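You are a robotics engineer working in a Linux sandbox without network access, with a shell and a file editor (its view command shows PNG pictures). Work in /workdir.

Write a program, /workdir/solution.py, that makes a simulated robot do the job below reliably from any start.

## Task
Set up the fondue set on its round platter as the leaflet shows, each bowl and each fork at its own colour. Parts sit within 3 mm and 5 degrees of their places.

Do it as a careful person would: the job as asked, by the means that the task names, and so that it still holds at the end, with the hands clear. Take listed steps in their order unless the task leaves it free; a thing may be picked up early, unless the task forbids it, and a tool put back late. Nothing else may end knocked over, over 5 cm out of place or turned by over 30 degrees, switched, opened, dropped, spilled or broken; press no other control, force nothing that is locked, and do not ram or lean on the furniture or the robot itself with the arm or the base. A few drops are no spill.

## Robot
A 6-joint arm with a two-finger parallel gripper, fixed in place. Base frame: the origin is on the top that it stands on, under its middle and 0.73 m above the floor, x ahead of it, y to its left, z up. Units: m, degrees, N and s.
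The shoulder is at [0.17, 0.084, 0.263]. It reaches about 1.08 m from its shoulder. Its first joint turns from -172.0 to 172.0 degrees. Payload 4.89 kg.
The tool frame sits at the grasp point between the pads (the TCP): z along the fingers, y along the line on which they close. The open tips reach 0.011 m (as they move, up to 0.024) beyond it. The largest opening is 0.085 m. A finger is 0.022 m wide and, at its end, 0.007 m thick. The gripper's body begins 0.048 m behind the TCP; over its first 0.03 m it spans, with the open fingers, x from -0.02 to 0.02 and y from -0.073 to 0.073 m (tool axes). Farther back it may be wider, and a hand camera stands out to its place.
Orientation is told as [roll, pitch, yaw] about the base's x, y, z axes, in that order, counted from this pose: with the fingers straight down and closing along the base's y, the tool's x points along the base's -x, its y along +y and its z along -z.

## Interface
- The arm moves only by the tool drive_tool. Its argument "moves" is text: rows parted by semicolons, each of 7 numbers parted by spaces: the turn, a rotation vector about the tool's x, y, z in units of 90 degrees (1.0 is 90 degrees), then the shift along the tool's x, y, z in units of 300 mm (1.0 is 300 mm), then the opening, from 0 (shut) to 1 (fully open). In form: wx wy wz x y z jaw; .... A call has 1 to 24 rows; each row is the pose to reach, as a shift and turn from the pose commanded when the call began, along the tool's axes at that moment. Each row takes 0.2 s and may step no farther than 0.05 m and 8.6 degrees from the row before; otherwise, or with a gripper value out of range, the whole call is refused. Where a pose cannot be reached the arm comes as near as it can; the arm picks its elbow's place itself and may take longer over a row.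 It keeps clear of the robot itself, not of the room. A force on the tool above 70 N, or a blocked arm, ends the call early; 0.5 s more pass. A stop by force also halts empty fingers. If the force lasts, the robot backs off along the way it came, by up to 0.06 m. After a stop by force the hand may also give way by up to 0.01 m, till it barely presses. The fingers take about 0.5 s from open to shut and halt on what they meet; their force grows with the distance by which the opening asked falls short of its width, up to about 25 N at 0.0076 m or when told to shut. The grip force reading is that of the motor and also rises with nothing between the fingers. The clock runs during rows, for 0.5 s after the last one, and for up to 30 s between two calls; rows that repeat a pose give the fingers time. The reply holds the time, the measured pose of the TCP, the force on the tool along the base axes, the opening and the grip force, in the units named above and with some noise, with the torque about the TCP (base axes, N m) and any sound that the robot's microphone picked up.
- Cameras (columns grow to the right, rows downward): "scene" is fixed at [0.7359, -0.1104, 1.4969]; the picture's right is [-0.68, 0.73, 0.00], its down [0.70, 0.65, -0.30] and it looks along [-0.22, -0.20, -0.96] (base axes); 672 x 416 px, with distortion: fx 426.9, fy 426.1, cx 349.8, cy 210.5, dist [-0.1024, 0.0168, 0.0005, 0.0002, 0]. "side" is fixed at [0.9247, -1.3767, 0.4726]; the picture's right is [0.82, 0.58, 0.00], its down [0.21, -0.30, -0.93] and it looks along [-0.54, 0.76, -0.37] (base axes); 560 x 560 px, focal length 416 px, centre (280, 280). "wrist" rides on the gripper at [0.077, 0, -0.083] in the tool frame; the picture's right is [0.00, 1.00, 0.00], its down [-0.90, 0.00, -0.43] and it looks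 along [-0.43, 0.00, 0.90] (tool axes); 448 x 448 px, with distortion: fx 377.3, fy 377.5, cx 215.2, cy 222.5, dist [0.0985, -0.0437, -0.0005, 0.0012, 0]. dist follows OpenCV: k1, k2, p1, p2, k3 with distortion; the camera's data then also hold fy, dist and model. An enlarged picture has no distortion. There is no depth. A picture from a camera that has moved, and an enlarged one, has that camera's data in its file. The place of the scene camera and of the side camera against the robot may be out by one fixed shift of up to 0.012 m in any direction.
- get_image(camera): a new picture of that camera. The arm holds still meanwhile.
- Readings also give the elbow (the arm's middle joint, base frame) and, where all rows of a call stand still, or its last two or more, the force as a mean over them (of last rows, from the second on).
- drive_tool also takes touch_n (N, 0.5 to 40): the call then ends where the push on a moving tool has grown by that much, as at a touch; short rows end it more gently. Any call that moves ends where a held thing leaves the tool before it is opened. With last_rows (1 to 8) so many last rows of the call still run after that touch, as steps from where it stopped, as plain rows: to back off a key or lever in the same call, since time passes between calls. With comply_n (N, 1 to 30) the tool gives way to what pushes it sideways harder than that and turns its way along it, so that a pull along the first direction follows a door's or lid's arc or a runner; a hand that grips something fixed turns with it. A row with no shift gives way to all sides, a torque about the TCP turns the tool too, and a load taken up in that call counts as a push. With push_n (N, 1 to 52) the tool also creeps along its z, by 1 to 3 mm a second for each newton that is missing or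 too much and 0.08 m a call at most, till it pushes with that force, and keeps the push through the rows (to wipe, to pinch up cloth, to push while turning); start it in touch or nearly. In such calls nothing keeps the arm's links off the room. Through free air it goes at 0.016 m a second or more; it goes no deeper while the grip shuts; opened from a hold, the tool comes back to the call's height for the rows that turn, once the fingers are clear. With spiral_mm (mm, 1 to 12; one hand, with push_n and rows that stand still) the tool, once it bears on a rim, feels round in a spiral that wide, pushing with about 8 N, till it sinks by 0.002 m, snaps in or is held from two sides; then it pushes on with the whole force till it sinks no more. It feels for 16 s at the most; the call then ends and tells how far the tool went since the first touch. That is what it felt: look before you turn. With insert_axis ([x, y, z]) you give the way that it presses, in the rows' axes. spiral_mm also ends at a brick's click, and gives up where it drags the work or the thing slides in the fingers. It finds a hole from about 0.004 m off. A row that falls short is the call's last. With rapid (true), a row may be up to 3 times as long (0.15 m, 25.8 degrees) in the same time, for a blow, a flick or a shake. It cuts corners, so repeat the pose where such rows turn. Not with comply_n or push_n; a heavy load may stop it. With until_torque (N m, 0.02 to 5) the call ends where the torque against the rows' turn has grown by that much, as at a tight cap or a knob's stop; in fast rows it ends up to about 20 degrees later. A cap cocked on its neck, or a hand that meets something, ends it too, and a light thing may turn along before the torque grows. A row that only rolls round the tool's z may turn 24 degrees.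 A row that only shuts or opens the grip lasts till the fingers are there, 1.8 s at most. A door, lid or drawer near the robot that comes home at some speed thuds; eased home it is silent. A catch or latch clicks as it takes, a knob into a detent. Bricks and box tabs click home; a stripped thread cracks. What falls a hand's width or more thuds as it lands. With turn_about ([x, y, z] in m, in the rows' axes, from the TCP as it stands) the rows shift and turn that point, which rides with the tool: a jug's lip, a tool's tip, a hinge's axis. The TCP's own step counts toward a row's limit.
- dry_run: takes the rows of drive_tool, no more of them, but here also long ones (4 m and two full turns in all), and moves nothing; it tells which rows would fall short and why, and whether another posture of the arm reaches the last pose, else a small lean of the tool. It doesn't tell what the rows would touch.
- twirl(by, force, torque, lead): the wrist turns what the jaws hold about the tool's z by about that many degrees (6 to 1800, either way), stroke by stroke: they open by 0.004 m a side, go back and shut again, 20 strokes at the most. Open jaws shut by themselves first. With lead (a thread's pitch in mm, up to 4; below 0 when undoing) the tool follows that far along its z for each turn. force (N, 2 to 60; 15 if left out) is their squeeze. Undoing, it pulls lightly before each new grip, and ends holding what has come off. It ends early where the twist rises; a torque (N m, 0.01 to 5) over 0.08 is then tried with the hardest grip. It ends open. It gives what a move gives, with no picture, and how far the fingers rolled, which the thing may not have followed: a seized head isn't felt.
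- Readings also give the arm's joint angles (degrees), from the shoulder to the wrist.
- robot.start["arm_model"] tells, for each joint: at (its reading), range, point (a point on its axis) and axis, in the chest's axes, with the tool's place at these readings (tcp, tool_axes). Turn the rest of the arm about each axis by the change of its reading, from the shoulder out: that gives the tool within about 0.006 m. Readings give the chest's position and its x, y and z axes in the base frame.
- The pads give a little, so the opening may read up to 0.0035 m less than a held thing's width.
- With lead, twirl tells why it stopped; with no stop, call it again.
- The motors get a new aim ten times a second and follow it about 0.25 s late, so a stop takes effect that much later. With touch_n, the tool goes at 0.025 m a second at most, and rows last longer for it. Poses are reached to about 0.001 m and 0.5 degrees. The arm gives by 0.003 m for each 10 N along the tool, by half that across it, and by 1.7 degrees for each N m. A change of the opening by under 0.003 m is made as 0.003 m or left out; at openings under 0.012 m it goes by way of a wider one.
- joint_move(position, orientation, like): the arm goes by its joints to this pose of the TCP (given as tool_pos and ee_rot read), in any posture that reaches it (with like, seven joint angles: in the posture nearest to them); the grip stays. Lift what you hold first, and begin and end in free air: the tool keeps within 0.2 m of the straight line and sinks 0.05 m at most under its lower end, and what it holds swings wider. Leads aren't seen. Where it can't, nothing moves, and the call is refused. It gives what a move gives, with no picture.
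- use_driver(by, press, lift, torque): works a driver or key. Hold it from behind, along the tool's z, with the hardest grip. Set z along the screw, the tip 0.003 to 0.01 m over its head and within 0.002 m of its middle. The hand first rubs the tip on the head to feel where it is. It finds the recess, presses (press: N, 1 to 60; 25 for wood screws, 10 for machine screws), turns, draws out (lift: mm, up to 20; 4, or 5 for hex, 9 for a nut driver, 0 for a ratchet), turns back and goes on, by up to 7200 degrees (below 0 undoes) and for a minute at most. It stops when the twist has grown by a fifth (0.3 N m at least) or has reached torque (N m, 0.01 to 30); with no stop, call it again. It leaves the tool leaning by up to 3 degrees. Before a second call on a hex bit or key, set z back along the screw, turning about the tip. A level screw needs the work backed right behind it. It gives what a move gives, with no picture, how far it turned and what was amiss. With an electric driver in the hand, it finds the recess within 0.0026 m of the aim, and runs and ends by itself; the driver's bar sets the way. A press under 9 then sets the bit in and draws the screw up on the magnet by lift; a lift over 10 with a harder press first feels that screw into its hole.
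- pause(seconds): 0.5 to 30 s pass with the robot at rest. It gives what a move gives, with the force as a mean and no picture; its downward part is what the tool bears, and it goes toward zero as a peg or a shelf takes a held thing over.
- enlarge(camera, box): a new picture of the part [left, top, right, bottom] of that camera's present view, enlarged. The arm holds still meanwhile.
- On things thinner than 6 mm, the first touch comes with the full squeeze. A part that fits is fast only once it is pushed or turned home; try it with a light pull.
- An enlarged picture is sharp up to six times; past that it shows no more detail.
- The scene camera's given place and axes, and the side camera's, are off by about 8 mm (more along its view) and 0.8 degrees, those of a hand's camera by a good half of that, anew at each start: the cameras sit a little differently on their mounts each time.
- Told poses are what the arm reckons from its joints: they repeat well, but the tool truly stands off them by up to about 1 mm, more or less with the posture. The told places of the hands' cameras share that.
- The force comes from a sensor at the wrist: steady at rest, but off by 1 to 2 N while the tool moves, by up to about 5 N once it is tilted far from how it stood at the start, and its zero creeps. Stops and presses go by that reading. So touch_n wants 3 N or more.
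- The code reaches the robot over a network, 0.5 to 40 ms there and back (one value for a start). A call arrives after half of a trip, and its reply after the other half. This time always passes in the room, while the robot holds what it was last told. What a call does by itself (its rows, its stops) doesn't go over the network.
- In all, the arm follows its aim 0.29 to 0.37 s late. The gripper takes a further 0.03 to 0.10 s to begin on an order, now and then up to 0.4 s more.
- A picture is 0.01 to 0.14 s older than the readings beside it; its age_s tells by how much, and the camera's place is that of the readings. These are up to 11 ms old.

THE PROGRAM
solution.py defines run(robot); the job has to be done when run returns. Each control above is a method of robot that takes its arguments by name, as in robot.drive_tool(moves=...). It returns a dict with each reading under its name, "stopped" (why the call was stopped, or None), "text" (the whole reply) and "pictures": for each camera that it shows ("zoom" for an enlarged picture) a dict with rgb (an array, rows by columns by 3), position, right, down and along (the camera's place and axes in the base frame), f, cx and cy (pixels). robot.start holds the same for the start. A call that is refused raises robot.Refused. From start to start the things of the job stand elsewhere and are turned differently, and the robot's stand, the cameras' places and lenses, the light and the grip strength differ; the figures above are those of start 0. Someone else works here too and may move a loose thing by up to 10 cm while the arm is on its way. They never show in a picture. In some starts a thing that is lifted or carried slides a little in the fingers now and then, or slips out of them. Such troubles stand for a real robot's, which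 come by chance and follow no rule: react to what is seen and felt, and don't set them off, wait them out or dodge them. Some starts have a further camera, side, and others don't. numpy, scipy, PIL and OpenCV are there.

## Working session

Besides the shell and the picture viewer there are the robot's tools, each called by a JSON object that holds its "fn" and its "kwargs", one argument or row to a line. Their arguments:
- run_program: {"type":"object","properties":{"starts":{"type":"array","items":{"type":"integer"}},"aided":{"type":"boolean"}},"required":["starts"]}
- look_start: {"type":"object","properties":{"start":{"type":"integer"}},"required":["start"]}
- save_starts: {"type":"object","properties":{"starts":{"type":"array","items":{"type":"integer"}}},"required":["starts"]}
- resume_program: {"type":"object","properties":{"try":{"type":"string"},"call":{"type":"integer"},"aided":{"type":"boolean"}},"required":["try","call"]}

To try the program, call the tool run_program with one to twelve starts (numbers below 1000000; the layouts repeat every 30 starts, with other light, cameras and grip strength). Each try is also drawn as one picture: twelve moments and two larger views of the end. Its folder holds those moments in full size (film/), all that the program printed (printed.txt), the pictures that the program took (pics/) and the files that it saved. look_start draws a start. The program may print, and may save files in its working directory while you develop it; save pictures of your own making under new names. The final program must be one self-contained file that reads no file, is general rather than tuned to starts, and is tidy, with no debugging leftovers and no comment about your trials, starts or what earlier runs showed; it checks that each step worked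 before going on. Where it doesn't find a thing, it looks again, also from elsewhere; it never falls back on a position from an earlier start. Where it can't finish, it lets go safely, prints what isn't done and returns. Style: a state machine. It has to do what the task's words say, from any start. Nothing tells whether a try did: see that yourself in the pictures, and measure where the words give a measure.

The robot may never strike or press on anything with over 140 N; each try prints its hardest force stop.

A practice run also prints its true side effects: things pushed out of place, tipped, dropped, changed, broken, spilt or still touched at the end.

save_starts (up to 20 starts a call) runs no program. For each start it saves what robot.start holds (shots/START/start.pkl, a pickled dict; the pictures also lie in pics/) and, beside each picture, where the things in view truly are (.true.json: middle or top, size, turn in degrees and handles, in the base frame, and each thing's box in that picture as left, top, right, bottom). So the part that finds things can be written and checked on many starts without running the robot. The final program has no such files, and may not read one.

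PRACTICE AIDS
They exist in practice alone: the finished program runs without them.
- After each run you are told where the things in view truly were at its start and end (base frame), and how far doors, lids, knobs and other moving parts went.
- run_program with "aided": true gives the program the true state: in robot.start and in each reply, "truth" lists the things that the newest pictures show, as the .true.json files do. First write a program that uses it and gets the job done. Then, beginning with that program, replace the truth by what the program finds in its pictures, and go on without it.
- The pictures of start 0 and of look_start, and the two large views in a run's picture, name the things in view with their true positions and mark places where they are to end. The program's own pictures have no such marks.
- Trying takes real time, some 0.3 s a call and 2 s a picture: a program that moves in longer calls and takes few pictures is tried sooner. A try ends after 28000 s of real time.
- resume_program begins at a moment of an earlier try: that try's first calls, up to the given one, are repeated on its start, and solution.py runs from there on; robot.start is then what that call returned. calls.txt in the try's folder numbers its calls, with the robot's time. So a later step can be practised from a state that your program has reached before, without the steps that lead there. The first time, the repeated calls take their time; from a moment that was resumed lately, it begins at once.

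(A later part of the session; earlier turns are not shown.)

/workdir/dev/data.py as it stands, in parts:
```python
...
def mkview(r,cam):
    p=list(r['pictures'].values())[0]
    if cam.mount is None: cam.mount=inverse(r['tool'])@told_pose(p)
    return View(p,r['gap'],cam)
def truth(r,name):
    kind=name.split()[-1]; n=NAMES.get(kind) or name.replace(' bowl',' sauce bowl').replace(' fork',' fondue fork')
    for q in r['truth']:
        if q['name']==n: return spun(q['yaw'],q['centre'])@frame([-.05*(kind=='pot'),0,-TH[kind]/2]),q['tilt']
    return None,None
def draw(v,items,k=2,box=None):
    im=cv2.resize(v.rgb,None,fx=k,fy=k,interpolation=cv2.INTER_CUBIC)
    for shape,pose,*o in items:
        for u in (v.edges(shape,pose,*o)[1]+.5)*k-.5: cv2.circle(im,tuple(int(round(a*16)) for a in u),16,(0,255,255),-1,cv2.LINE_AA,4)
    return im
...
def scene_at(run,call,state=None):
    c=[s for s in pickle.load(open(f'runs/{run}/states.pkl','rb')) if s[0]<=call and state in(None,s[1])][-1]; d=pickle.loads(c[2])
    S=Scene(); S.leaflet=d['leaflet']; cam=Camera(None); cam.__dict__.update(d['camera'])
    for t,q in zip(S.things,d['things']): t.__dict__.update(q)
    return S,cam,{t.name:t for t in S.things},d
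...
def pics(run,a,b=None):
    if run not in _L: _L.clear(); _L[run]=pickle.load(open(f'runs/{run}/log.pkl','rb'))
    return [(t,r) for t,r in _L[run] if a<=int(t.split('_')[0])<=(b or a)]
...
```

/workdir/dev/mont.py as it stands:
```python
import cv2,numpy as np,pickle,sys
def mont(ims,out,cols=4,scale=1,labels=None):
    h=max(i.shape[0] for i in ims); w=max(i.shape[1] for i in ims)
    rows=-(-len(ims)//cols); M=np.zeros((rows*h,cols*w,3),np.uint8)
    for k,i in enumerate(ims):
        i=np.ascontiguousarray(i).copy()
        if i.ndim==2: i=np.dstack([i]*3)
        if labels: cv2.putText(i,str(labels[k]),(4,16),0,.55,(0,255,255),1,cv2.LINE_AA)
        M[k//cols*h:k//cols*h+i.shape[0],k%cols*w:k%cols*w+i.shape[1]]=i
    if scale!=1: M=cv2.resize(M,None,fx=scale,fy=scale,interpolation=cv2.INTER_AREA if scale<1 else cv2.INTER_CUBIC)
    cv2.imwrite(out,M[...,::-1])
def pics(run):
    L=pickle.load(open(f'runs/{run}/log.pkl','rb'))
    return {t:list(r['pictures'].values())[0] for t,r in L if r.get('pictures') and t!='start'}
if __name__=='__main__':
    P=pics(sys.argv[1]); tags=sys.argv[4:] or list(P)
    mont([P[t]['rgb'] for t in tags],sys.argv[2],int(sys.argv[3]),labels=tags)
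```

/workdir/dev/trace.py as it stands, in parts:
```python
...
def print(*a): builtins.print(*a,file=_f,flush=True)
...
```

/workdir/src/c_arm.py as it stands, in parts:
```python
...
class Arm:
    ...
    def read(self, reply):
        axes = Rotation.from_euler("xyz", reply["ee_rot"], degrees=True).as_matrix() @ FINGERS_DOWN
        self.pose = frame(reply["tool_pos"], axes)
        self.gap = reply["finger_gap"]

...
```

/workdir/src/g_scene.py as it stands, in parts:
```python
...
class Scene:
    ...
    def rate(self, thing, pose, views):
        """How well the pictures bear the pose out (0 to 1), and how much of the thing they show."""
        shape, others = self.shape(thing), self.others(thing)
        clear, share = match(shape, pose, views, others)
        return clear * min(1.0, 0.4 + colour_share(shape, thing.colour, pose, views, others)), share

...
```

```bash
cd /workdir; for s in 62 63 66; do echo == $s; grep -v " LIFT \| GRASP \| RELEASE \| CHOOSE " runs/021_start$s/trace.txt | cut -c1-170 | grep -v "^ *[0-9]* \(CARRY\|LOWER\)" | head -70; done
```

```text
== 62
   0 FIND_RACK cpu 1.0 rack [ 200. -150.   -0.] yaw 0.2 pulled 0.000
   7 FIND_PLATTER cpu 1.3 
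   9 CALIBRATE cpu23.3 doubt: stand, pot, ring cam [ 1.9 -1.6 -3.4] [-0.23  0.05  0.1 ] leaflet 120 [vs truth [ 0.7  1.2 -0.6] y0.5 t0]
  20 SURVEY    cpu 8.8 doubt: 
  24 SURVEY    cpu 0.0 doubt: 
  24 APPROACH  cpu 0.4 yellow bowl [ 496.7 -208.7   -0.3] t0.0 gap 70.1 [vs truth [-0.3  1.3 -0.3] y0.0 t0] lean [-0. -0.] yaw -120
  43 CHECK     cpu 0.1 yellow bowl [ 454.8 -364.6   -1. ] t0.0 gap 70.7 [vs truth [-0.2  1.4 -1. ] y0.0 t0]
  44 PULL_RACK cpu 0.1 rack [ 298. -149.   -0.] yaw 0.2 pulled 0.098
  55 SURVEY    cpu 1.0 doubt: 
  59 SURVEY    cpu 0.0 doubt: 
  59 APPROACH  cpu 0.3 burner [ 491.  -192.5    8.8] t0.0 gap 70.7 [vs truth [-0.   1.5  0.8] y0.0 t0] lean [21. 13.] yaw -59
  78 CHECK     cpu 0.2 burner [ 254.  -480.5   22.8] t0.0 gap 70.7 [vs truth [-0.   1.5  0.8] y0.0 t0] err [0.6 1.1 0.  0. ] placed True
  79 APPROACH  cpu 0.5 top [ 404.8 -261.6    8.1] t0.0 gap 45.4 [vs truth [-0.2  1.4 -0.4] y-0.3 t0] lean [24.  7.] yaw -74
  98 CHECK     cpu 0.2 top [ 254.1 -481.5   45.1] t0.0 gap 46.1 [vs truth [ 0.1  1.5 -0.4] y0.1 t0] err [0.7 0.1 0.  0. ] placed True
  99 APPROACH  cpu 0.2 white bowl [ 490.8 -108.2    7.4] t0.0 gap 70.1 [vs truth [-0.2  0.8 -0.6] y0.0 t0] lean [10. 11.] yaw -44
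 118 CHECK     cpu 0.2 white bowl [ 303.1 -577.4   22. ] t0.0 gap 70.1 [vs truth [0.1 0.6 0. ] y0.0 t0] err [0.5 0.2 0.  0. ] placed True
 119 APPROACH  cpu 0.4 blue bowl [479.  -36.9   7.6] t0.0 gap 70.1 [vs truth [-0.   1.1 -0.4] y0.0 t0] lean [ 7. 13.] yaw -29
 138 CHECK     cpu 0.2 blue bowl [ 361.5 -488.1   21.5] t0.0 gap 70.1 [vs truth [-0.5  0.9 -0.5] y0.0 t0] err [0.5 0.4 0.  0. ] placed True
 139 APPROACH  cpu 1.6 yellow bowl [ 454.9 -364.7   -0.7] t0.0 gap 70.1 [vs truth [-0.1  1.3 -0.7] y0.0 t0] lean [-0. -0.] yaw -75
 158 CHECK     cpu 0.2 yellow bowl [ 206.5 -384.2   21.1] t0.0 gap 70.1 [vs truth [ 0.5  0.8 -0.9] y0.0 t0] err [0.1 0.8 0.  0. ] placed True
 159 APPROACH  cpu 0.3 purple bowl [ 403.7 -185.3    6.9] t0.0 gap 70.1  lean [24. 25.] yaw -44
 178 CHECK     cpu 0.2 purple bowl [ 195.  -571.3   21.6] t0.0 gap 70.7  err [0.3 0.2 0.  0. ] placed True
 179 APPROACH  cpu 0.4 red bowl [ 402.6 -109.     7. ] t0.0 gap 70.7 [vs truth [-0.4  1.  -1. ] y0.0 t0] lean [ 9. 34.] yaw -14
 205 CHECK     cpu 0.2 red bowl [ 146.3 -474.6   21.8] t0.0 gap 70.4 [vs truth [ 0.3  1.4 -0.2] y0.0 t0] err [0.7 0.1 0.  0. ] placed True
 206 APPROACH  cpu 0.8 green bowl [358.6 -10.5   6.4] t0.0 gap 70.4 [vs truth [-0.4  1.5 -1.6] y0.0 t0] lean [-0. 35.] yaw 1
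GRASP: the green bowl is not where it was seen
 212 RECOVER   cpu 0.0 green bowl [358.6 -10.5   6.4] t0.0 gap 70.4 [vs truth [-0.4  1.5 -1.6] y0.0 t0]
 216 SURVEY    cpu 0.3 doubt: 
 220 SURVEY    cpu 0.0 doubt: 
 220 APPROACH  cpu 0.4 green bowl [358.8 -10.6   6.2] t0.0 gap 70.4 [vs truth [-0.2  1.4 -1.8] y0.0 t0] lean [-0. 35.] yaw 1
GRASP: the green bowl is not where it was seen
 226 RECOVER   cpu 0.0 green bowl [358.8 -10.6   6.2] t0.0 gap 70.4 [vs truth [-0.2  1.4 -1.8] y0.0 t0]
 230 SURVEY    cpu 0.3 doubt: 
 234 SURVEY    cpu 0.0 doubt: 
 234 APPROACH  cpu 0.4 green bowl [358.7 -10.4   6.8] t0.0 gap 70.4 [vs truth [-0.3  1.6 -1.2] y0.0 t0] lean [-0. 35.] yaw 1
GRASP: the green bowl is not where it was seen
 240 RECOVER   cpu 0.0 green bowl [358.7 -10.4   6.8] t0.0 gap 70.4 [vs truth [-0.3  1.6 -1.2] y0.0 t0]
 244 SURVEY    cpu 0.3 doubt: 
 248 SURVEY    cpu 0.0 doubt: 
 248 APPROACH  cpu 0.4 green bowl [358.6 -10.8   6.3] t0.0 gap 70.4 [vs truth [-0.4  1.2 -1.7] y0.0 t0] lean [-0. 35.] yaw 1
GRASP: the green bowl is not where it was seen
 254 RECOVER   cpu 0.0 green bowl [358.6 -10.8   6.3] t0.0 gap 70.4 [vs truth [-0.4  1.2 -1.7] y0.0 t0]
 258 SURVEY    cpu 0.3 doubt: 
 262 SURVEY    cpu 0.0 doubt: 
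 262 APPROACH  cpu 0.4 green bowl [358.6 -10.6   6.4] t0.0 gap 70.4 [vs truth [-0.4  1.4 -1.6] y0.0 t0] lean [-0. 35.] yaw 1
GRASP: the green bowl is not where it was seen
 268 RECOVER   cpu 0.0 green bowl [358.6 -10.6   6.4] t0.0 gap 70.4 [vs truth [-0.4  1.4 -1.6] y0.0 t0]
 272 SURVEY    cpu 0.3 doubt: 
 276 SURVEY    cpu 0.0 doubt: 
 276 APPROACH  cpu 0.4 green bowl [358.6 -10.6   6.4] t0.0 gap 70.4 [vs truth [-0.4  1.4 -1.6] y0.0 t0] lean [-0. 35.] yaw 1
GRASP: the green bowl is not where it was seen
 282 RECOVER   cpu 0.0 green bowl [358.6 -10.6   6.4] t0.0 gap 70.4 [vs truth [-0.4  1.4 -1.6] y0.0 t0]
 286 SURVEY    cpu 0.4 doubt: 
 290 SURVEY    cpu 0.0 doubt: 
 290 APPROACH  cpu 0.4 green bowl [358.6 -10.6   6.4] t0.0 gap 70.4 [vs truth [-0.4  1.4 -1.6] y0.0 t0] lean [-0. 35.] yaw 1
GRASP: the green bowl is not where it was seen
 296 RECOVER   cpu 0.0 green bowl [358.6 -10.6   6.4] t0.0 gap 70.4 [vs truth [-0.4  1.4 -1.6] y0.0 t0]
 300 SURVEY    cpu 0.3 doubt: 
 304 SURVEY    cpu 0.0 doubt: 
Giving up: the green bowl could not be set in its place
 304 RETURN_RACK cpu 0.2 rack [ 198. -149.    0.] yaw 0.9 pulled -0.001
Not done: the green bowl is not in its place; the stand is not in its place; the pot is not in its place; the ring is not in its place; the red fork is not in its place; 
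 314 FINISH    cpu 0.0 
== 63
   0 FIND_RACK cpu 1.0 rack [ 237. -142.    0.] yaw -0.6 pulled 0.000
   7 FIND_PLATTER cpu 1.2 
   9 CALIBRATE cpu25.2 doubt: stand, pot, ring cam [-2.5  1.2  7.4] [ 0.03 -0.22 -0.3 ] leaflet 120 [vs truth [0.6 1.3 0.4] y0.1 t0]
  20 SURVEY    cpu 9.0 doubt: 
  25 SURVEY    cpu 0.0 doubt: 
  25 APPROACH  cpu 0.4 white bowl [ 516.7 -151.     0.7] t0.0 gap 70.0 [vs truth [-0.3  1.   0.7] y0.0 t0] lean [0. 0.] yaw 45
  44 CHECK     cpu 0.1 white bowl [ 493.6 -369.7    1. ] t0.0 gap 70.0 [vs truth [0.6 1.3 1. ] y0.0 t0]
  45 APPROACH  cpu 0.4 blue bowl [515.8 -62.    0.5] t0.0 gap 70.0 [vs truth [-0.2  1.   0.5] y0.0 t0] lean [0. 0.] yaw 30
  64 CHECK     cpu 0.1 blue bowl [ 513.4 -504.7    0.4] t0.0 gap 70.0 [vs truth [0.4 1.3 0.4] y0.0 t0]
  65 PULL_RACK cpu 0.1 rack [ 298. -144.   -0.] yaw -0.2 pulled 0.062
  74 SURVEY    cpu 0.7 doubt: 
  78 SURVEY    cpu 0.0 doubt: 
  78 APPROACH  cpu 0.3 burner [ 492.2 -259.5    9.3] t0.0 gap 70.0 [vs truth [1.2 1.5 1.3] y0.0 t0] lean [13.  8.] yaw -60
  97 CHECK     cpu 0.2 burner [ 320.7 -469.2   23.5] t0.0 gap 70.0 [vs truth [0.7 1.8 1.5] y0.0 t0] err [0.7 1.5 0.  0. ] placed True
  98 APPROACH  cpu 0.5 top [ 404.1 -259.2    9.1] t0.0 gap 46.1 [vs truth [1.1 0.8 0.6] y0.9 t0] lean [24.  6.] yaw -75
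 117 CHECK     cpu 0.2 top [ 320.6 -468.7   45.9] t0.0 gap 46.1 [vs truth [0.6 1.3 0.4] y0.2 t0] err [0.2 0.2 0.  0. ] placed True
 118 APPROACH  cpu 0.4 blue bowl [ 514.  -504.3    0.4] t0.0 gap 70.0 [vs truth [1.  1.7 0.4] y0.0 t0] lean [-0. -0.] yaw -45
 137 CHECK     cpu 0.2 blue bowl [ 427.8 -467.3   21.9] t0.0 gap 70.0 [vs truth [ 0.8  0.7 -0.1] y0.0 t0] err [0.6 0.1 0.  0. ] placed True
 138 APPROACH  cpu 0.4 white bowl [ 493.6 -369.5    0.9] t0.0 gap 70.0 [vs truth [0.6 1.5 0.9] y0.0 t0] lean [ 0. -0.] yaw -15
 157 CHECK     cpu 0.1 white bowl [ 375.8 -561.1   22.7] t0.0 gap 70.4 [vs truth [0.8 0.9 0.7] y0.0 t0] err [0.3 0.7 0.  0. ] placed True
 158 APPROACH  cpu 0.4 yellow bowl [ 492.4 -183.9    8.5] t0.0 gap 70.4 [vs truth [0.4 1.1 0.5] y0.0 t0] lean [ 7. 13.] yaw -30
 177 CHECK     cpu 0.2 yellow bowl [ 265.7 -376.6   22.4] t0.0 gap 70.4 [vs truth [0.7 0.4 0.4] y0.0 t0] err [0.8 0.4 0.  0. ] placed True
 178 APPROACH  cpu 0.3 green bowl [405.4 -30.9   8.1] t0.0 gap 70.4 [vs truth [0.4 1.1 0.1] y0.0 t0] lean [-25.  25.] yaw -135
CARRY: there is no room to let go of the green bowl
 187 RECOVER   cpu 0.0 green bowl [410.9 -27.3  58.1] t9.6 gap 56.4 [vs truth [  3.1   2.4 -26.2] y0.0 t0]
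CARRY: there is no room to let go of the green bowl
 189 RECOVER   cpu 0.0 green bowl [410.9 -27.3  58.1] t9.6 gap 56.4 [vs truth [  3.1   2.4 -55.2] y0.0 t0]
CARRY: there is no room to let go of the green bowl
 191 RECOVER   cpu 0.0 green bowl [410.9 -27.3  58.1] t9.6 gap 56.4 [vs truth [  3.1   3.4 -86.2] y0.0 t0]
CARRY: there is no room to let go of the green bowl
 193 RECOVER   cpu 0.0 green bowl [410.9 -27.3  58.1] t9.6 gap 56.4 [vs truth [   3.1    2.4 -115.2] y0.0 t0]
CARRY: there is no room to let go of the green bowl
 195 RECOVER   cpu 0.0 green bowl [410.9 -27.3  58.1] t9.6 gap 56.4 [vs truth [   3.1    2.4 -145.2] y0.0 t0]
CARRY: there is no room to let go of the green bowl
 197 RECOVER   cpu 0.0 green bowl [410.9 -27.3  58.1] t9.6 gap 56.4 [vs truth [   3.1    2.4 -176.2] y0.0 t0]
 209 CHECK     cpu 0.1 green bowl [401.1 -35.5   9. ] t0.0 gap 70.8 [vs truth [1.1 1.5 1. ] y0.0 t0]
 210 APPROACH  cpu 0.2 purple bowl [ 404.1 -182.4    6.9] t0.0 gap 70.8  lean [25. 25.] yaw -45
 229 CHECK     cpu 0.2 purple bowl [ 267.5 -562.9   22.5] t0.0 gap 70.0  err [0.5 0.5 0.  0. ] placed True
APPROACH: there is no room to take hold of the red bowl
 230 APPROACH  cpu 0.1 red bowl [ 404.9 -107.     8.2] t0.0 gap 70.0 [vs truth [-0.1  1.   0.2] y0.0 t0] lean [24. 25.] yaw -44
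 230 RECOVER   cpu 0.0 red bowl [ 404.9 -107.     8.2] t0.0 gap 70.0 [vs truth [-0.1  1.   0.2] y0.0 t0]
 234 SURVEY    cpu 0.8 doubt: red bowl
 238 SURVEY    cpu 0.2 doubt: 
 242 SURVEY    cpu 0.0 doubt: 
APPROACH: there is no room to take hold of the red bowl
 242 APPROACH  cpu 0.1 red bowl [ 404.9 -106.3    8.4] t0.0 gap 70.0 [vs truth [-0.1  1.7  0.4] y0.0 t0] lean [0. 0.] yaw 5
 242 RECOVER   cpu 0.0 red bowl [ 404.9 -106.3    8.4] t0.0 gap 70.0 [vs truth [-0.1  1.7  0.4] y0.0 t0]
 246 SURVEY    cpu 0.3 doubt: 
 250 SURVEY    cpu 0.0 doubt: 
APPROACH: there is no room to take hold of the red bowl
 250 APPROACH  cpu 0.1 red bowl [ 404.9 -106.9    8.8] t0.0 gap 70.0 [vs truth [-0.1  1.1  0.8] y0.0 t0] lean [-5. 14.] yaw 21
 250 RECOVER   cpu 0.0 red bowl [ 404.9 -106.9    8.8] t0.0 gap 70.0 [vs truth [-0.1  1.1  0.8] y0.0 t0]
 254 SURVEY    cpu 0.4 doubt: 
 258 SURVEY    cpu 0.0 doubt: 
APPROACH: there is no room to take hold of the red bowl
 258 APPROACH  cpu 0.1 red bowl [ 404.9 -106.7    9.1] t0.0 gap 70.0 [vs truth [-0.1  1.3  1.1] y0.0 t0] lean [-5. 14.] yaw 21
 258 RECOVER   cpu 0.0 red bowl [ 404.9 -106.7    9.1] t0.0 gap 70.0 [vs truth [-0.1  1.3  1.1] y0.0 t0]
 262 SURVEY    cpu 0.3 doubt: 
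 266 SURVEY    cpu 0.0 doubt: 
APPROACH: there is no room to take hold of the red bowl
 266 APPROACH  cpu 0.1 red bowl [ 404.8 -107.     9.3] t0.0 gap 70.0 [vs truth [-0.2  1.   1.3] y0.0 t0] lean [-5. 14.] yaw 21
 266 RECOVER   cpu 0.0 red bowl [ 404.8 -107.     9.3] t0.0 gap 70.0 [vs truth [-0.2  1.   1.3] y0.0 t0]
 270 SURVEY    cpu 0.3 doubt: 
 274 SURVEY    cpu 0.0 doubt: 
APPROACH: there is no room to take hold of the red bowl
 274 APPROACH  cpu 0.2 red bowl [ 404.6 -106.3    7.3] t0.0 gap 70.0 [vs truth [-0.4  1.7 -0.7] y0.0 t0] lean [17. 30.] yaw -30
 277 RECOVER   cpu 0.0 red bowl [ 404.6 -106.3    7.3] t0.0 gap 70.0 [vs truth [-0.4  1.7 -0.7] y0.0 t0]
 281 SURVEY    cpu 0.4 doubt: 
 285 SURVEY    cpu 0.0 doubt: 
APPROACH: there is no room to take hold of the red bowl
== 66
   0 FIND_RACK cpu 1.0 rack [ 202. -149.    0.] yaw 0.2 pulled 0.000
   7 FIND_PLATTER cpu 1.2 
   9 CALIBRATE cpu24.2 doubt: stand, pot, ring cam [-3.5  0.1  1.6] [0.32 0.27 0.18] leaflet 180 [vs truth [0.5 0.9 0.5] y0.5 t0]
  20 SURVEY    cpu 8.5 doubt: 
  24 SURVEY    cpu 0.0 doubt: 
  24 APPROACH  cpu 0.4 white bowl [477.9 -81.5   1. ] t0.0 gap 70.0 [vs truth [0.9 0.5 1. ] y0.0 t0] lean [ 0. -0.] yaw -150
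  43 CHECK     cpu 0.1 white bowl [ 422.9 -366.2    0.6] t0.0 gap 70.0 [vs truth [0.9 0.8 0.6] y0.0 t0]
  44 APPROACH  cpu 0.7 yellow bowl [ 450.7 -173.6    4.7] t12.4 gap 70.0 [vs truth [-0.6  0.3  0.3] y0.0 t12] lean [ 0. 15.] yaw -180
  63 CHECK     cpu 0.1 yellow bowl [ 449.6 -445.8    0.6] t0.0 gap 70.8 [vs truth [0.6 0.2 0.6] y0.0 t0]
  64 PULL_RACK cpu 0.1 rack [ 298. -148.    0.] yaw 0.3 pulled 0.098
  75 SURVEY    cpu 0.9 doubt: 
  79 SURVEY    cpu 0.0 doubt: 
  79 APPROACH  cpu 0.4 burner [ 493.4 -262.1    9.4] t0.0 gap 70.8 [vs truth [0.4 0.9 1.4] y0.0 t0] lean [ 4. 15.] yaw -15
  98 CHECK     cpu 0.2 burner [ 249.6 -466.7   23.4] t0.0 gap 70.4 [vs truth [-0.4  0.3  1.4] y0.0 t0] err [0.4 1.3 0.  0. ] placed True
  99 APPROACH  cpu 0.5 top [ 405.6 -262.8    8.8] t0.0 gap 46.4 [vs truth [0.6 0.2 0.3] y0.4 t0] lean [24.  7.] yaw -75
 118 CHECK     cpu 0.2 top [ 250.  -466.6   46.1] t0.0 gap 46.0 [vs truth [0.  0.4 0.6] y-0.3 t0] err [0.7 0.4 0.  0. ] placed True
 119 APPROACH  cpu 0.3 blue bowl [485.9 -61.8   8.6] t0.0 gap 70.0 [vs truth [-0.1  0.2  0.6] y0.0 t0] lean [ 7. 13.] yaw -30
 138 CHECK     cpu 0.2 blue bowl [ 357.  -466.6   22. ] t0.0 gap 70.4 [vs truth [-0.   0.4  0. ] y0.0 t0] err [0.8 0.  0.  0. ] placed True
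 139 APPROACH  cpu 0.4 yellow bowl [ 449.2 -445.4    0.3] t0.0 gap 70.4 [vs truth [0.2 0.6 0.3] y0.0 t0] lean [0. 0.] yaw -30
 158 CHECK     cpu 0.2 yellow bowl [ 195.5 -373.5   22.2] t2.9 gap 70.0 [vs truth [-0.4  0.7  0.2] y0.0 t0] err [0.2 0.2 2.9 0. ] placed True
 159 APPROACH  cpu 0.3 white bowl [ 422.9 -365.9    0.4] t0.0 gap 70.0 [vs truth [0.9 1.1 0.4] y0.0 t0] lean [ 4. 14.] yaw -15
 178 CHECK     cpu 0.1 white bowl [ 304.3 -559.7   22.8] t0.0 gap 70.8 [vs truth [0.3 0.3 0.8] y0.0 t0] err [0.4 0.8 0.  0. ] placed True
 179 APPROACH  cpu 0.2 purple bowl [ 405.1 -186.4    7.6] t0.0 gap 70.8  lean [25. 25.] yaw -45
 198 CHECK     cpu 0.1 purple bowl [ 195.8 -559.5   22.5] t0.0 gap 70.4  err [0.7 0.4 0.  0. ] placed True
 199 APPROACH  cpu 0.3 red bowl [ 404.  -109.8    7.2] t0.0 gap 70.4 [vs truth [ 0.   0.2 -0.8] y0.0 t0] lean [ 9. 34.] yaw -15
 218 CHECK     cpu 0.2 red bowl [ 142.2 -467.2   22.8] t0.0 gap 70.4 [vs truth [0.2 0.8 0.8] y0.0 t0] err [0.7 0.7 0.  0. ] placed True
 219 APPROACH  cpu 0.4 green bowl [357.8 -16.    7.1] t0.0 gap 70.4 [vs truth [-0.2  1.  -0.9] y0.0 t0] lean [-0. 35.] yaw 0
GRASP: the green bowl is not where it was seen
 225 RECOVER   cpu 0.0 green bowl [357.8 -16.    7.1] t0.0 gap 70.4 [vs truth [-0.2  1.  -0.9] y0.0 t0]
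 229 SURVEY    cpu 0.3 doubt: 
 233 SURVEY    cpu 0.0 doubt: 
 233 APPROACH  cpu 0.3 green bowl [357.5 -16.    6.8] t0.0 gap 70.4 [vs truth [-0.5  1.  -1.2] y0.0 t0] lean [-0. 35.] yaw 0
GRASP: the green bowl is not where it was seen
 239 RECOVER   cpu 0.0 green bowl [357.5 -16.    6.8] t0.0 gap 70.4 [vs truth [-0.5  1.  -1.2] y0.0 t0]
 243 SURVEY    cpu 0.3 doubt: 
 247 SURVEY    cpu 0.0 doubt: 
 247 APPROACH  cpu 0.3 green bowl [357.5 -16.    7.2] t0.0 gap 70.4 [vs truth [-0.5  1.  -0.8] y0.0 t0] lean [-0. 35.] yaw 0
GRASP: the green bowl is not where it was seen
 253 RECOVER   cpu 0.0 green bowl [357.5 -16.    7.2] t0.0 gap 70.4 [vs truth [-0.5  1.  -0.8] y0.0 t0]
 257 SURVEY    cpu 0.4 doubt: 
 261 SURVEY    cpu 0.0 doubt: 
 261 APPROACH  cpu 0.3 green bowl [357.6 -16.    7. ] t0.0 gap 70.4 [vs truth [-0.4  1.  -1. ] y0.0 t0] lean [-0. 35.] yaw 0
GRASP: the green bowl is not where it was seen
 267 RECOVER   cpu 0.0 green bowl [357.6 -16.    7. ] t0.0 gap 70.4 [vs truth [-0.4  1.  -1. ] y0.0 t0]
 271 SURVEY    cpu 0.3 doubt: 
 275 SURVEY    cpu 0.0 doubt: 
 275 APPROACH  cpu 0.3 green bowl [357.6 -16.1   7. ] t0.0 gap 70.4 [vs truth [-0.4  0.9 -1. ] y0.0 t0] lean [-0. 35.] yaw 0
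GRASP: the green bowl is not where it was seen
 281 RECOVER   cpu 0.0 green bowl [357.6 -16.1   7. ] t0.0 gap 70.4 [vs truth [-0.4  0.9 -1. ] y0.0 t0]
 285 SURVEY    cpu 0.4 doubt: 
 289 SURVEY    cpu 0.0 doubt: 
 289 APPROACH  cpu 0.3 green bowl [357.6 -15.8   7. ] t0.0 gap 70.4 [vs truth [-0.4  1.2 -1. ] y0.0 t0] lean [-0. 35.] yaw 0
GRASP: the green bowl is not where it was seen
 295 RECOVER   cpu 0.0 green bowl [357.6 -15.8   7. ] t0.0 gap 70.4 [vs truth [-0.4  1.2 -1. ] y0.0 t0]
 299 SURVEY    cpu 0.4 doubt: 
 303 SURVEY    cpu 0.0 doubt: 
 303 APPROACH  cpu 0.3 green bowl [357.3 -16.1   6.8] t0.0 gap 70.4 [vs truth [-0.7  0.9 -1.2] y0.0 t0] lean [-0. 35.] yaw 0
GRASP: the green bowl is not where it was seen
 309 RECOVER   cpu 0.0 green bowl [357.3 -16.1   6.8] t0.0 gap 70.4 [vs truth [-0.7  0.9 -1.2] y0.0 t0]
 313 SURVEY    cpu 0.4 doubt: 
 317 SURVEY    cpu 0.0 doubt: 
Giving up: the green bowl could not be set in its place
 317 RETURN_RACK cpu 0.2 rack [ 199. -150.    0.] yaw 0.7 pulled -0.001
Not done: the green bowl is not in its place; the stand is not in its place; the pot is not in its place; the ring is not in its place; the red fork is not in its place; 
 327 FINISH    cpu 0.0 
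```

```bash
cd /workdir; cat > tmp/v1.py <<'EOF'
exec(open('dev/data.py').read())
ims=[]
for run,a,b,name in (('021_start62',206,212,'green bowl'),('021_start63',178,187,'green bowl'),('021_start60',463,484,'green fork')):
    S,cam,N,d=scene_at(run,a)
    P=pics(run,a,b); print(run,[t for t,r in P])
    for t,r in P[:4]:
        v=mkview(r,cam); T,tilt=truth(r,name); th=N[name]
        if T is not None: print('  ',t,S.rate(th,T,[v]),tilt)
        ims.append(draw(v,[],k=1))
print(len(ims))
ims=[cv2.resize(i,(336,336)) for i in ims]
while len(ims)%4: ims.append(ims[0]*0)
cv2.imwrite('tmp/m.png',np.vstack([np.hstack(ims[i:i+4]) for i in range(0,len(ims),4)])[...,::-1])
EOF
python3 tmp/v1.py
```

```text
021_start62 ['206_red bowl_CHECK', '209_green bowl_APPROACH', '212_green bowl_GRASP']
   206_red bowl_CHECK (np.float64(0.0), 0.0) 0
   209_green bowl_APPROACH (np.float64(0.6403640811127823), np.float64(1.0)) 0
   212_green bowl_GRASP (np.float64(0.2925993806525545), np.float64(0.9090909090909091)) 0
021_start63 ['178_yellow bowl_CHECK', '181_green bowl_APPROACH', '184_green bowl_GRASP', '187_green bowl_LIFT']
   178_yellow bowl_CHECK (np.float64(0.0), 0.0) 0
   181_green bowl_APPROACH (np.float64(0.7051300538732811), np.float64(1.0)) 0
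   184_green bowl_GRASP (np.float64(0.6899631737679819), np.float64(0.9393939393939394)) 0
   187_green bowl_LIFT (np.float64(0.6011268285159171), np.float64(0.6)) 0
021_start60 ['465_green fork_APPROACH', '468_green fork_GRASP', '471_green fork_LIFT', '472_green fork_LIFT', '473_green fork_CARRY', '474_green fork_CARRY', '476_green fork_CARRY', '477_green fork_CARRY', '479_green fork_CARRY', '480_green fork_CARRY', '483_green fork_CARRY', '484_green fork_CARRY']
   465_green fork_APPROACH (np.float64(0.6784690995808541), np.float64(0.6170212765957447)) 1
   468_green fork_GRASP (np.float64(0.7123984572832452), np.float64(0.6028368794326241)) 1
   471_green fork_LIFT (np.float64(0.652177292225526), np.float64(0.44680851063829785)) 1
   472_green fork_LIFT (np.float64(0.5532764765614289), np.float64(0.1702127659574468)) 1
11
```

View /workdir/tmp/m.png

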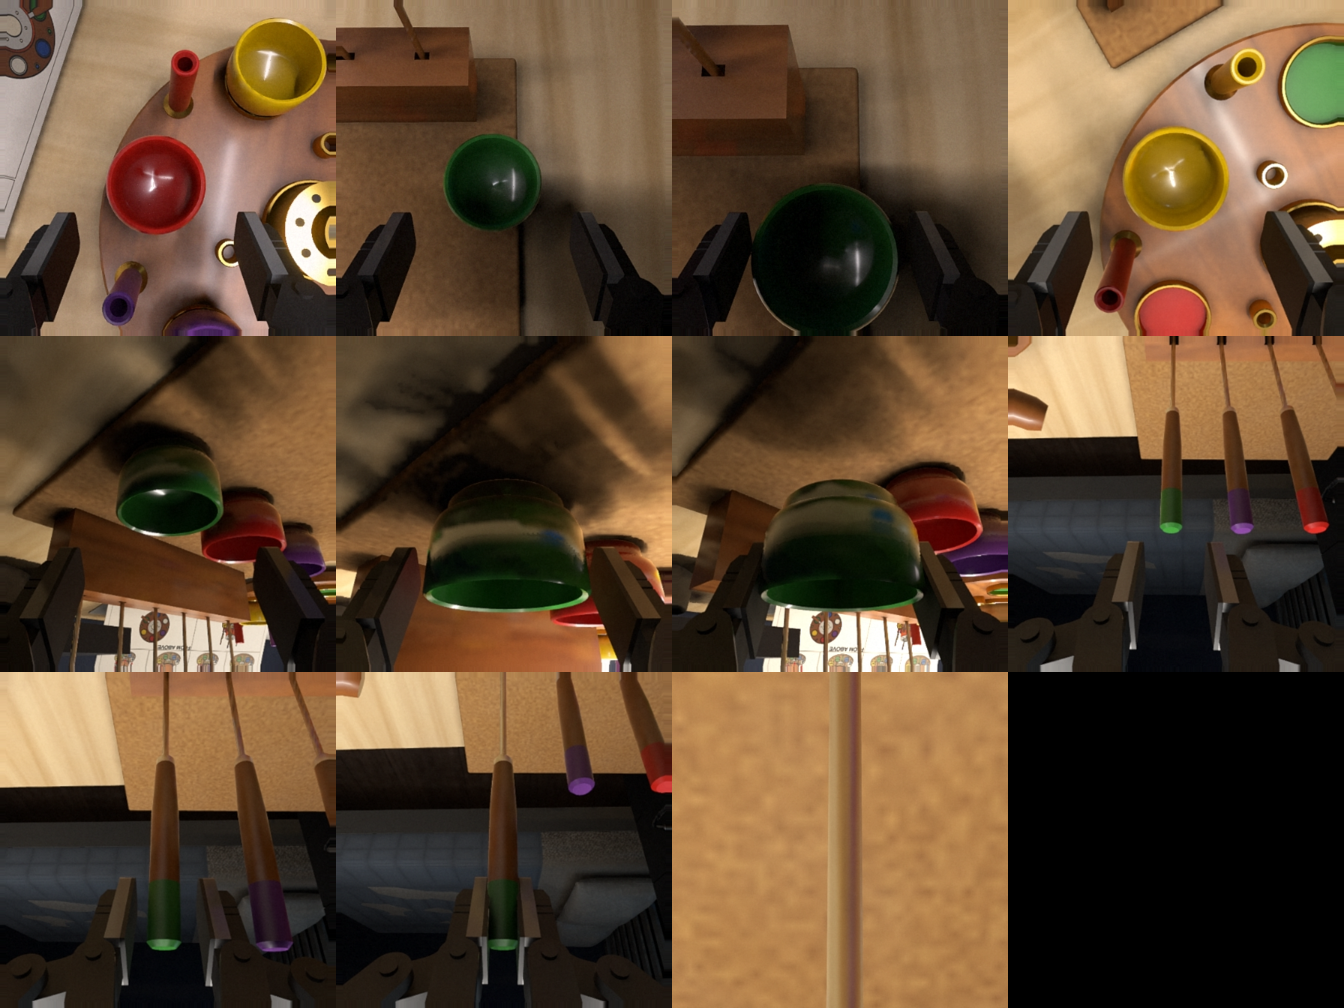

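```bash
cd /workdir; grep -h "STOP\|NOTE" runs/021_start*/trace.txt | cut -c1-170 | head -20; grep -h "^[A-Z_]*:" runs/021_start*/trace.txt | sed 's/\(red\|green\|blue\|white\|purple\|yellow\) //' | sort | uniq -c | sort -rn
cat > tmp/v2.py <<'EOF'
exec(open('dev/data.py').read())
for run in sorted(glob.glob('runs/021*')):
    run=run[5:]; S,cam,N,d=scene_at(run,200); out=[]
    for t,r in pics(run,0,300)[::12]:
        v=mkview(r,cam); tot=np.sqrt(v.tensor[...,0]+v.tensor[...,2]); g=cv2.blur(v.rgb.mean(2),(9,9))
        out.append([np.median(tot[(g>=a)&(g<b)&(v.free>0)]) if ((g>=a)&(g<b)&(v.free>0)).sum()>500 else np.nan for a,b in((0,12),(12,25),(25,50),(50,100),(100,170),(170,256))])
    print(run,np.nanmedian(out,0),np.nanmin(out,0))
EOF
python3 tmp/v2.py 2>&1 | grep -v Warn
```

```text
   NOTE 521 heard thud
   NOTE 555 out of reach, approached as far as the arm can row 3 (row 3: the arm would meet the robot's body; short by 0.004 m and 3.0 degrees)
   NOTE 559 out of reach, approached as far as the arm can row 1 (row 1: the arm would meet the robot's body; short by 0.02 m and 0.0 degrees)
   NOTE 562 out of reach, approached as far as the arm can row 2 (row 2: the arm would meet the robot's body; short by 0.007 m and 0.0 degrees)
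   NOTE 565 out of reach, approached as far as the arm can row 1 (row 1: the arm would meet the robot's body; short by 0.006 m and 0.0 degrees)
   NOTE 568 out of reach, approached as far as the arm can row 1 (row 1: the arm would meet the robot's body; short by 0.006 m and 0.0 degrees)
   NOTE 571 out of reach, approached as far as the arm can row 1 (row 1: the arm would meet the robot's body; short by 0.006 m and 0.0 degrees)
   NOTE 574 out of reach, approached as far as the arm can row 1 (row 1: the arm would meet the robot's body; short by 0.006 m and 0.0 degrees)
   NOTE 577 out of reach, approached as far as the arm can row 1 (row 1: the arm would meet the robot's body; short by 0.006 m and 0.0 degrees)
   NOTE 580 out of reach, approached as far as the arm can row 1 (row 1: the arm would meet the robot's body; short by 0.006 m and 0.0 degrees)
   NOTE 583 out of reach, approached as far as the arm can row 1 (row 1: the arm would meet the robot's body; short by 0.006 m and 0.0 degrees)
   NOTE 586 out of reach, approached as far as the arm can row 1 (row 1: the arm would meet the robot's body; short by 0.006 m and 0.0 degrees)
   NOTE 589 out of reach, approached as far as the arm can row 1 (row 1: the arm would meet the robot's body; short by 0.006 m and 0.0 degrees)
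   NOTE 592 out of reach, approached as far as the arm can row 1 (row 1: the arm would meet the robot's body; short by 0.006 m and 0.0 degrees)
   NOTE 595 out of reach, approached as far as the arm can row 1 (row 1: the arm would meet the robot's body; short by 0.006 m and 0.0 degrees)
   NOTE 598 out of reach, approached as far as the arm can row 1 (row 1: the arm would meet the robot's body; short by 0.006 m and 0.0 degrees)
   NOTE 601 out of reach, approached as far as the arm can row 1 (row 1: the arm would meet the robot's body; short by 0.006 m and 0.0 degrees)
   NOTE 604 out of reach, approached as far as the arm can row 1 (row 1: the arm would meet the robot's body; short by 0.006 m and 0.0 degrees)
   NOTE 607 out of reach, approached as far as the arm can row 1 (row 1: the arm would meet the robot's body; short by 0.006 m and 0.0 degrees)
   NOTE 610 out of reach, approached as far as the arm can row 1 (row 1: the arm would meet the robot's body; short by 0.006 m and 0.0 degrees)
     77 RECOVER: the arm fell short
     21 CARRY: there is no free way
     20 GRASP: the bowl is not where it was seen
     15 APPROACH: there is no room to take hold of the fork
      8 APPROACH: there is no room to take hold of the bowl
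      6 CARRY: there is no room to let go of the bowl
      5 LOWER: the bowl does not go down into its place
      4 SURVEY: there is no place to look from
      3 GRASP: the fingers did not shut on the pot as they should
      2 SURVEY: the arm fell short
      1 LOWER: the fork does not show in the fingers as expected
      1 CARRY: the platter does not show
021_start60 [2.92 2.75 2.42 2.34 1.65 1.07] [2.35 2.23 1.92 1.73 1.04 0.67]
021_start62 [3.81 3.72 2.91 2.84 1.9  1.69] [3.19 3.13 2.57 2.02 1.33 1.05]
021_start63 [2.91 2.57 2.46 1.74 1.1  0.97] [2.51 2.31 2.01 1.47 1.01 0.68]
021_start64 [2.44 2.24 1.83 2.19 1.94 1.13] [2.02 1.86 1.53 1.94 1.29 0.66]
021_start66 [2.21 2.58 2.03 1.81 1.06 2.33] [1.91 2.05 1.88 1.41 0.8  1.13]
021_start67 [4.12 3.55 2.65 2.26 1.84 1.24] [3.47 3.08 2.37 1.96 1.27 1.1 ]
```

```bash
cd /workdir; for f in runs/021_start*/trace.txt; do grep -H -B3 -A4 "does not go down\|did not shut\|no place to look\|SURVEY: the arm fell" $f | cut -c15-200 | head -44; done
```

```text
60/trace.txt- 316 CHECK     cpu 0.5 pot [ 290.8 -480.5  103.2] t0.0 gap 26.1 [vs truth [5.8 0.4 0.7] y-4.7 t0] err [2.4 0.7 0.  1.1] placed False
60/trace.txt- 320 CHOOSE    cpu 0.0 pot [ 290.8 -480.5  103.2] t0.0 gap 26.1 [vs truth [5.8 0.4 0.7] y-4.7 t0]
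60/trace.txt- 320 APPROACH  cpu 0.9 pot [ 290.4 -480.9  102.8] t0.0 gap 26.1 [vs truth [ 5.8 -0.2  0.3] y-5.2 t0] lean [0. 0.] yaw -44
60/trace.txt:GRASP: the fingers did not shut on the pot as they should
60/trace.txt- 327 GRASP     cpu 0.2 pot [ 285.5 -480.7  102. ] t2.8 gap 8.2 [vs truth [ 1.9 -0.8 -3. ] y-5.2 t0]
60/trace.txt- 331 RECOVER   cpu 0.0 pot [ 285.5 -480.7  102. ] t2.8 gap 26.5 [vs truth [ 1.9 -0.8 -2. ] y-5.2 t0]
60/trace.txt- 335 SURVEY    cpu 1.3 doubt: white bowl, stand
60/trace.txt- 339 SURVEY    cpu 0.2 doubt: stand

60/trace.txt- 545 SURVEY    cpu 1.8 doubt: green fork
60/trace.txt- 549 SURVEY    cpu 1.9 doubt: green fork
60/trace.txt-   NOTE 555 out of reach, approached as far as the arm can row 3 (row 3: the arm would meet the robot's body; short by 0.004 m and 3.0 degrees)
60/trace.txt:SURVEY: the arm fell short
60/trace.txt- 553 SURVEY    cpu 0.0 doubt: green fork
60/trace.txt-   NOTE 559 out of reach, approached as far as the arm can row 1 (row 1: the arm would meet the robot's body; short by 0.02 m and 0.0 degrees)
60/trace.txt-RECOVER: the arm fell short
60/trace.txt- 555 RECOVER   cpu 0.0 green fork [ 397.8 -415.5   22. ] t0.0 gap 27.7 [vs truth [-66.2  59.5 109. ] y0.0 t90]
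64/trace.txt- 111 GRASP     cpu 0.1 white bowl [ 491.7 -112.7    7.7] t0.0 gap 58.1 [vs truth [-0.2 -1.7 -0.3] y0.0 t0]
64/trace.txt- 115 LIFT      cpu 0.1 white bowl [ 490.5 -115.7   52.4] t0.2 gap 58.1 [vs truth [-2.5 -4.7 -1.6] y0.0 t0]
64/trace.txt- 117 CARRY     cpu 0.4 white bowl [ 347.3 -571.2  101.3] t0.2 gap 58.1 [vs truth [-3.6 -4.3 -1.7] y0.0 t0] lean [-17.  18.] yaw -137
64/trace.txt:LOWER: the white bowl does not go down into its place
64/trace.txt- 120 LOWER     cpu 1.2 white bowl [ 348.6 -571.7   45.4] t0.2 gap 58.1 [vs truth [1.6 0.4 1.4] y0.0 t1] err [ 0.2 23.3  0.2  0. ] placed False
64/trace.txt- 141 RECOVER   cpu 0.0 white bowl [ 348.6 -571.7   45.4] t0.2 gap 58.1 [vs truth [  1.6   1.4 -28.6] y0.0 t1]
64/trace.txt- 143 CARRY     cpu 0.3 white bowl [ 348.2 -571.2  101.9] t0.3 gap 58.1 [vs truth [1.3 1.8 0.9] y0.0 t2] lean [-18.  19.] yaw -136
64/trace.txt:LOWER: the white bowl does not go down into its place
64/trace.txt- 146 LOWER     cpu 1.1 white bowl [ 347.9 -571.4   45.2] t0.5 gap 58.1 [vs truth [1.  0.6 1.2] y0.0 t1] err [ 0.7 23.1  0.5  0. ] placed False
64/trace.txt- 167 RECOVER   cpu 0.0 white bowl [ 347.9 -571.4   45.2] t0.5 gap 58.1 [vs truth [  2.    0.6 -28.8] y0.0 t1]
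64/trace.txt- 169 CARRY     cpu 0.2 white bowl [ 349.2 -570.8  102.4] t0.5 gap 58.1 [vs truth [1.1 1.1 1.4] y0.0 t1] lean [-18.  19.] yaw -136
64/trace.txt:LOWER: the white bowl does not go down into its place
64/trace.txt- 172 LOWER     cpu 1.0 white bowl [ 347.9 -571.1   44.9] t0.4 gap 58.1 [vs truth [1.  1.  0.9] y0.0 t1] err [ 0.9 22.8  0.4  0. ] placed False
64/trace.txt- 193 RECOVER   cpu 0.0 white bowl [ 347.9 -571.1   44.9] t0.4 gap 58.1 [vs truth [  1.    1.  -29.1] y0.0 t1]
64/trace.txt- 195 CARRY     cpu 0.3 white bowl [ 348.8 -571.9  102.2] t0.6 gap 58.1 [vs truth [1.6 1.2 1.2] y0.0 t1] lean [-18.  18.] yaw -136
64/trace.txt:LOWER: the white bowl does not go down into its place
64/trace.txt- 198 LOWER     cpu 1.1 white bowl [ 348.3 -572.3   45.3] t0.4 gap 58.1 [vs truth [1.4 0.7 1.3] y0.0 t1] err [ 1.  23.2  0.4  0. ] placed False
64/trace.txt- 219 RECOVER   cpu 0.0 white bowl [ 348.3 -572.3   45.3] t0.4 gap 58.1 [vs truth [  1.4   0.7 -29.7] y0.0 t1]
64/trace.txt- 221 CARRY     cpu 0.3 white bowl [ 348.1 -571.3  102.4] t0.3 gap 58.1 [vs truth [1.1 1.7 1.4] y0.0 t1] lean [-17.  19.] yaw -137
64/trace.txt- 224 LOWER     cpu 0.7 white bowl [ 349.2 -571.1   28.6] t0.2 gap 58.1 [vs truth [1.2 0.9 0.6] y0.0 t1] err [1.2 6.5 0.2 0. ] placed False

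64/trace.txt- 410 CHECK     cpu 0.5 pot [ 300.3 -490.1  108.4] t7.1 gap 25.9 [vs truth [ 0.6 -0.  -0.2] y-0.2 t7] err [8.3 5.7 7.1 1.5] placed False
64/trace.txt- 414 CHOOSE    cpu 0.0 pot [ 300.3 -490.1  108.4] t7.1 gap 25.9 [vs truth [ 0.6 -0.  -0.2] y-0.2 t7]
64/trace.txt- 414 APPROACH  cpu 1.5 pot [ 296.4 -491.3  107.8] t7.6 gap 25.9 [vs truth [-0.9 -1.3 -2.3] y-1.1 t7] lean [-8.  2.] yaw -31
64/trace.txt:GRASP: the fingers did not shut on the pot as they should
64/trace.txt- 424 GRASP     cpu 0.1 pot [ 296.  -490.7  107.5] t7.7 gap 8.1 [vs truth [-1.4  0.3 -2.6] y-1.1 t7]
64/trace.txt- 428 RECOVER   cpu 0.0 pot [ 296.  -490.7  107.5] t7.7 gap 25.9 [vs truth [-1.4  0.3 -2.6] y-1.1 t7]
64/trace.txt- 432 SURVEY    cpu 1.2 doubt: white bowl, stand
64/trace.txt- 436 SURVEY    cpu 0.2 doubt: stand

64/trace.txt- 448 SURVEY    cpu 0.0 doubt: 
64/trace.txt- 448 CHOOSE    cpu 0.0 pot [ 300.1 -492.3  108.4] t8.6 gap 25.5 [vs truth [ 0.6 -0.3 -1.5] y-0.3 t7]
64/trace.txt- 448 APPROACH  cpu 1.5 pot [ 296.2 -492.   107.3] t8.3 gap 25.5 [vs truth [-1.  -0.7 -3.3] y-1.1 t7] lean [-8.  2.] yaw -31
64/trace.txt:GRASP: the fingers did not shut on the pot as they should
64/trace.txt- 458 GRASP     cpu 0.1 pot [ 295.6 -491.2  107.3] t8.1 gap 8.1 [vs truth [-1.7  0.1 -3.2] y-1.1 t7]
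64/trace.txt- 462 RECOVER   cpu 0.0 pot [ 295.6 -491.2  107.3] t8.1 gap 25.9 [vs truth [-1.7  0.1 -3.2] y-1.1 t7]
64/trace.txt- 466 SURVEY    cpu 5.2 doubt: white bowl, stand
64/trace.txt- 470 SURVEY    cpu 3.4 doubt: stand

64/trace.txt- 672 SURVEY    cpu 2.0 doubt: green fork
64/trace.txt- 676 SURVEY    cpu 1.8 doubt: green fork
64/trace.txt-   NOTE 682 out of reach, approached as far as the arm can row 4 (row 4: the arm would meet the robot's body; short by 0.004 m and 3.0 degrees)
64/trace.txt:SURVEY: the arm fell short
64/trace.txt- 680 SURVEY    cpu 0.0 doubt: green fork
67/trace.txt- 122 GRASP     cpu 0.1 white bowl [ 491.8 -109.5    8.2] t0.0 gap 58.1 [vs truth [-0.2  0.5  0.2] y0.0 t0]
67/trace.txt- 126 LIFT      cpu 0.1 white bowl [ 493.3 -107.8   54.4] t0.8 gap 58.1 [vs truth [2.1 2.  1.4] y0.0 t0]
67/trace.txt- 128 CARRY     cpu 0.4 white bowl [ 319.5 -570.   102.4] t0.1 gap 58.1 [vs truth [ 3.5 -0.   1.4] y0.0 t1] lean [-6. 25.] yaw -167
67/trace.txt:LOWER: the white bowl does not go down into its place
67/trace.txt- 131 LOWER     cpu 1.0 white bowl [ 318.7 -570.4   44.8] t0.4 gap 58.1 [vs truth [3.9 0.6 0.8] y0.0 t1] err [ 0.8 22.9  0.4  0. ] placed False
67/trace.txt- 152 RECOVER   cpu 0.0 white bowl [ 318.7 -570.4   44.8] t0.4 gap 58.1 [vs truth [  3.9  -0.4 -29.2] y0.0 t1]
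67/trace.txt- 154 CARRY     cpu 0.3 white bowl [ 319.7 -571.2  102.1] t0.2 gap 58.1 [vs truth [ 3.6 -0.2  1.1] y0.0 t1] lean [-5. 25.] yaw -168
67/trace.txt- 157 LOWER     cpu 0.6 white bowl [ 319.2 -570.9   28.6] t0.1 gap 58.1 [vs truth [3.3 0.1 0.6] y0.0 t1] err [0.4 6.6 0.1 0. ] placed False

67/trace.txt- 558 LOWER     cpu 0.2 green fork [ 388.9 -250.1   32.1] t1.2 gap 11.7 [vs truth [  1.3  -3.3 -35.9] y0.0 t1]
67/trace.txt-   NOTE 566 heard thud, thud
67/trace.txt- 561 RECOVER   cpu 0.0 green fork [ 391.4 -248.7    8. ] t0.0 gap 27.3 [vs truth [-533.6  238.3  848. ] y0.0 t89]
67/trace.txt:SURVEY: there is no place to look from
67/trace.txt- 566 SURVEY    cpu 2.7 doubt: rack, green bowl, yellow fork, green fork
67/trace.txt- 566 RECOVER   cpu 0.0 green fork [ 391.4 -248.7    8. ] t0.0 gap 27.3 [vs truth [-548.6  229.3  847. ] y0.0 t90]
67/trace.txt:SURVEY: there is no place to look from
67/trace.txt- 570 SURVEY    cpu 2.5 doubt: rack, blue bowl, green bowl, yellow fork, green fork
67/trace.txt- 570 RECOVER   cpu 0.0 green fork [ 391.4 -248.7    8. ] t0.0 gap 27.3 [vs truth [-548.6  229.3  847. ] y0.0 t90]
67/trace.txt:SURVEY: there is no place to look from
67/trace.txt- 574 SURVEY    cpu 3.0 doubt: rack, blue bowl, green bowl, yellow fork, green fork
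67/trace.txt- 574 RECOVER   cpu 0.0 green fork [ 391.4 -248.7    8. ] t0.0 gap 27.3 [vs truth [-548.6  229.3  847. ] y0.0 t90]
67/trace.txt:SURVEY: there is no place to look from
67/trace.txt- 578 SURVEY    cpu 3.6 doubt: rack, blue bowl, green bowl, yellow fork, green fork
67/trace.txt-   NOTE 582 out of reach, approached as far as the arm can row 3 (row 3: joint 3, 6 at its end (1 is at the shoulder); short by 0.008 m and 0.0 degrees)
67/trace.txt-RECOVER: the arm fell short
67/trace.txt- 578 RECOVER   cpu 0.0 green fork [ 391.4 -248.7    8. ] t0.0 gap 27.3 [vs truth [-548.6  229.3  847. ] y0.0 t90]
```

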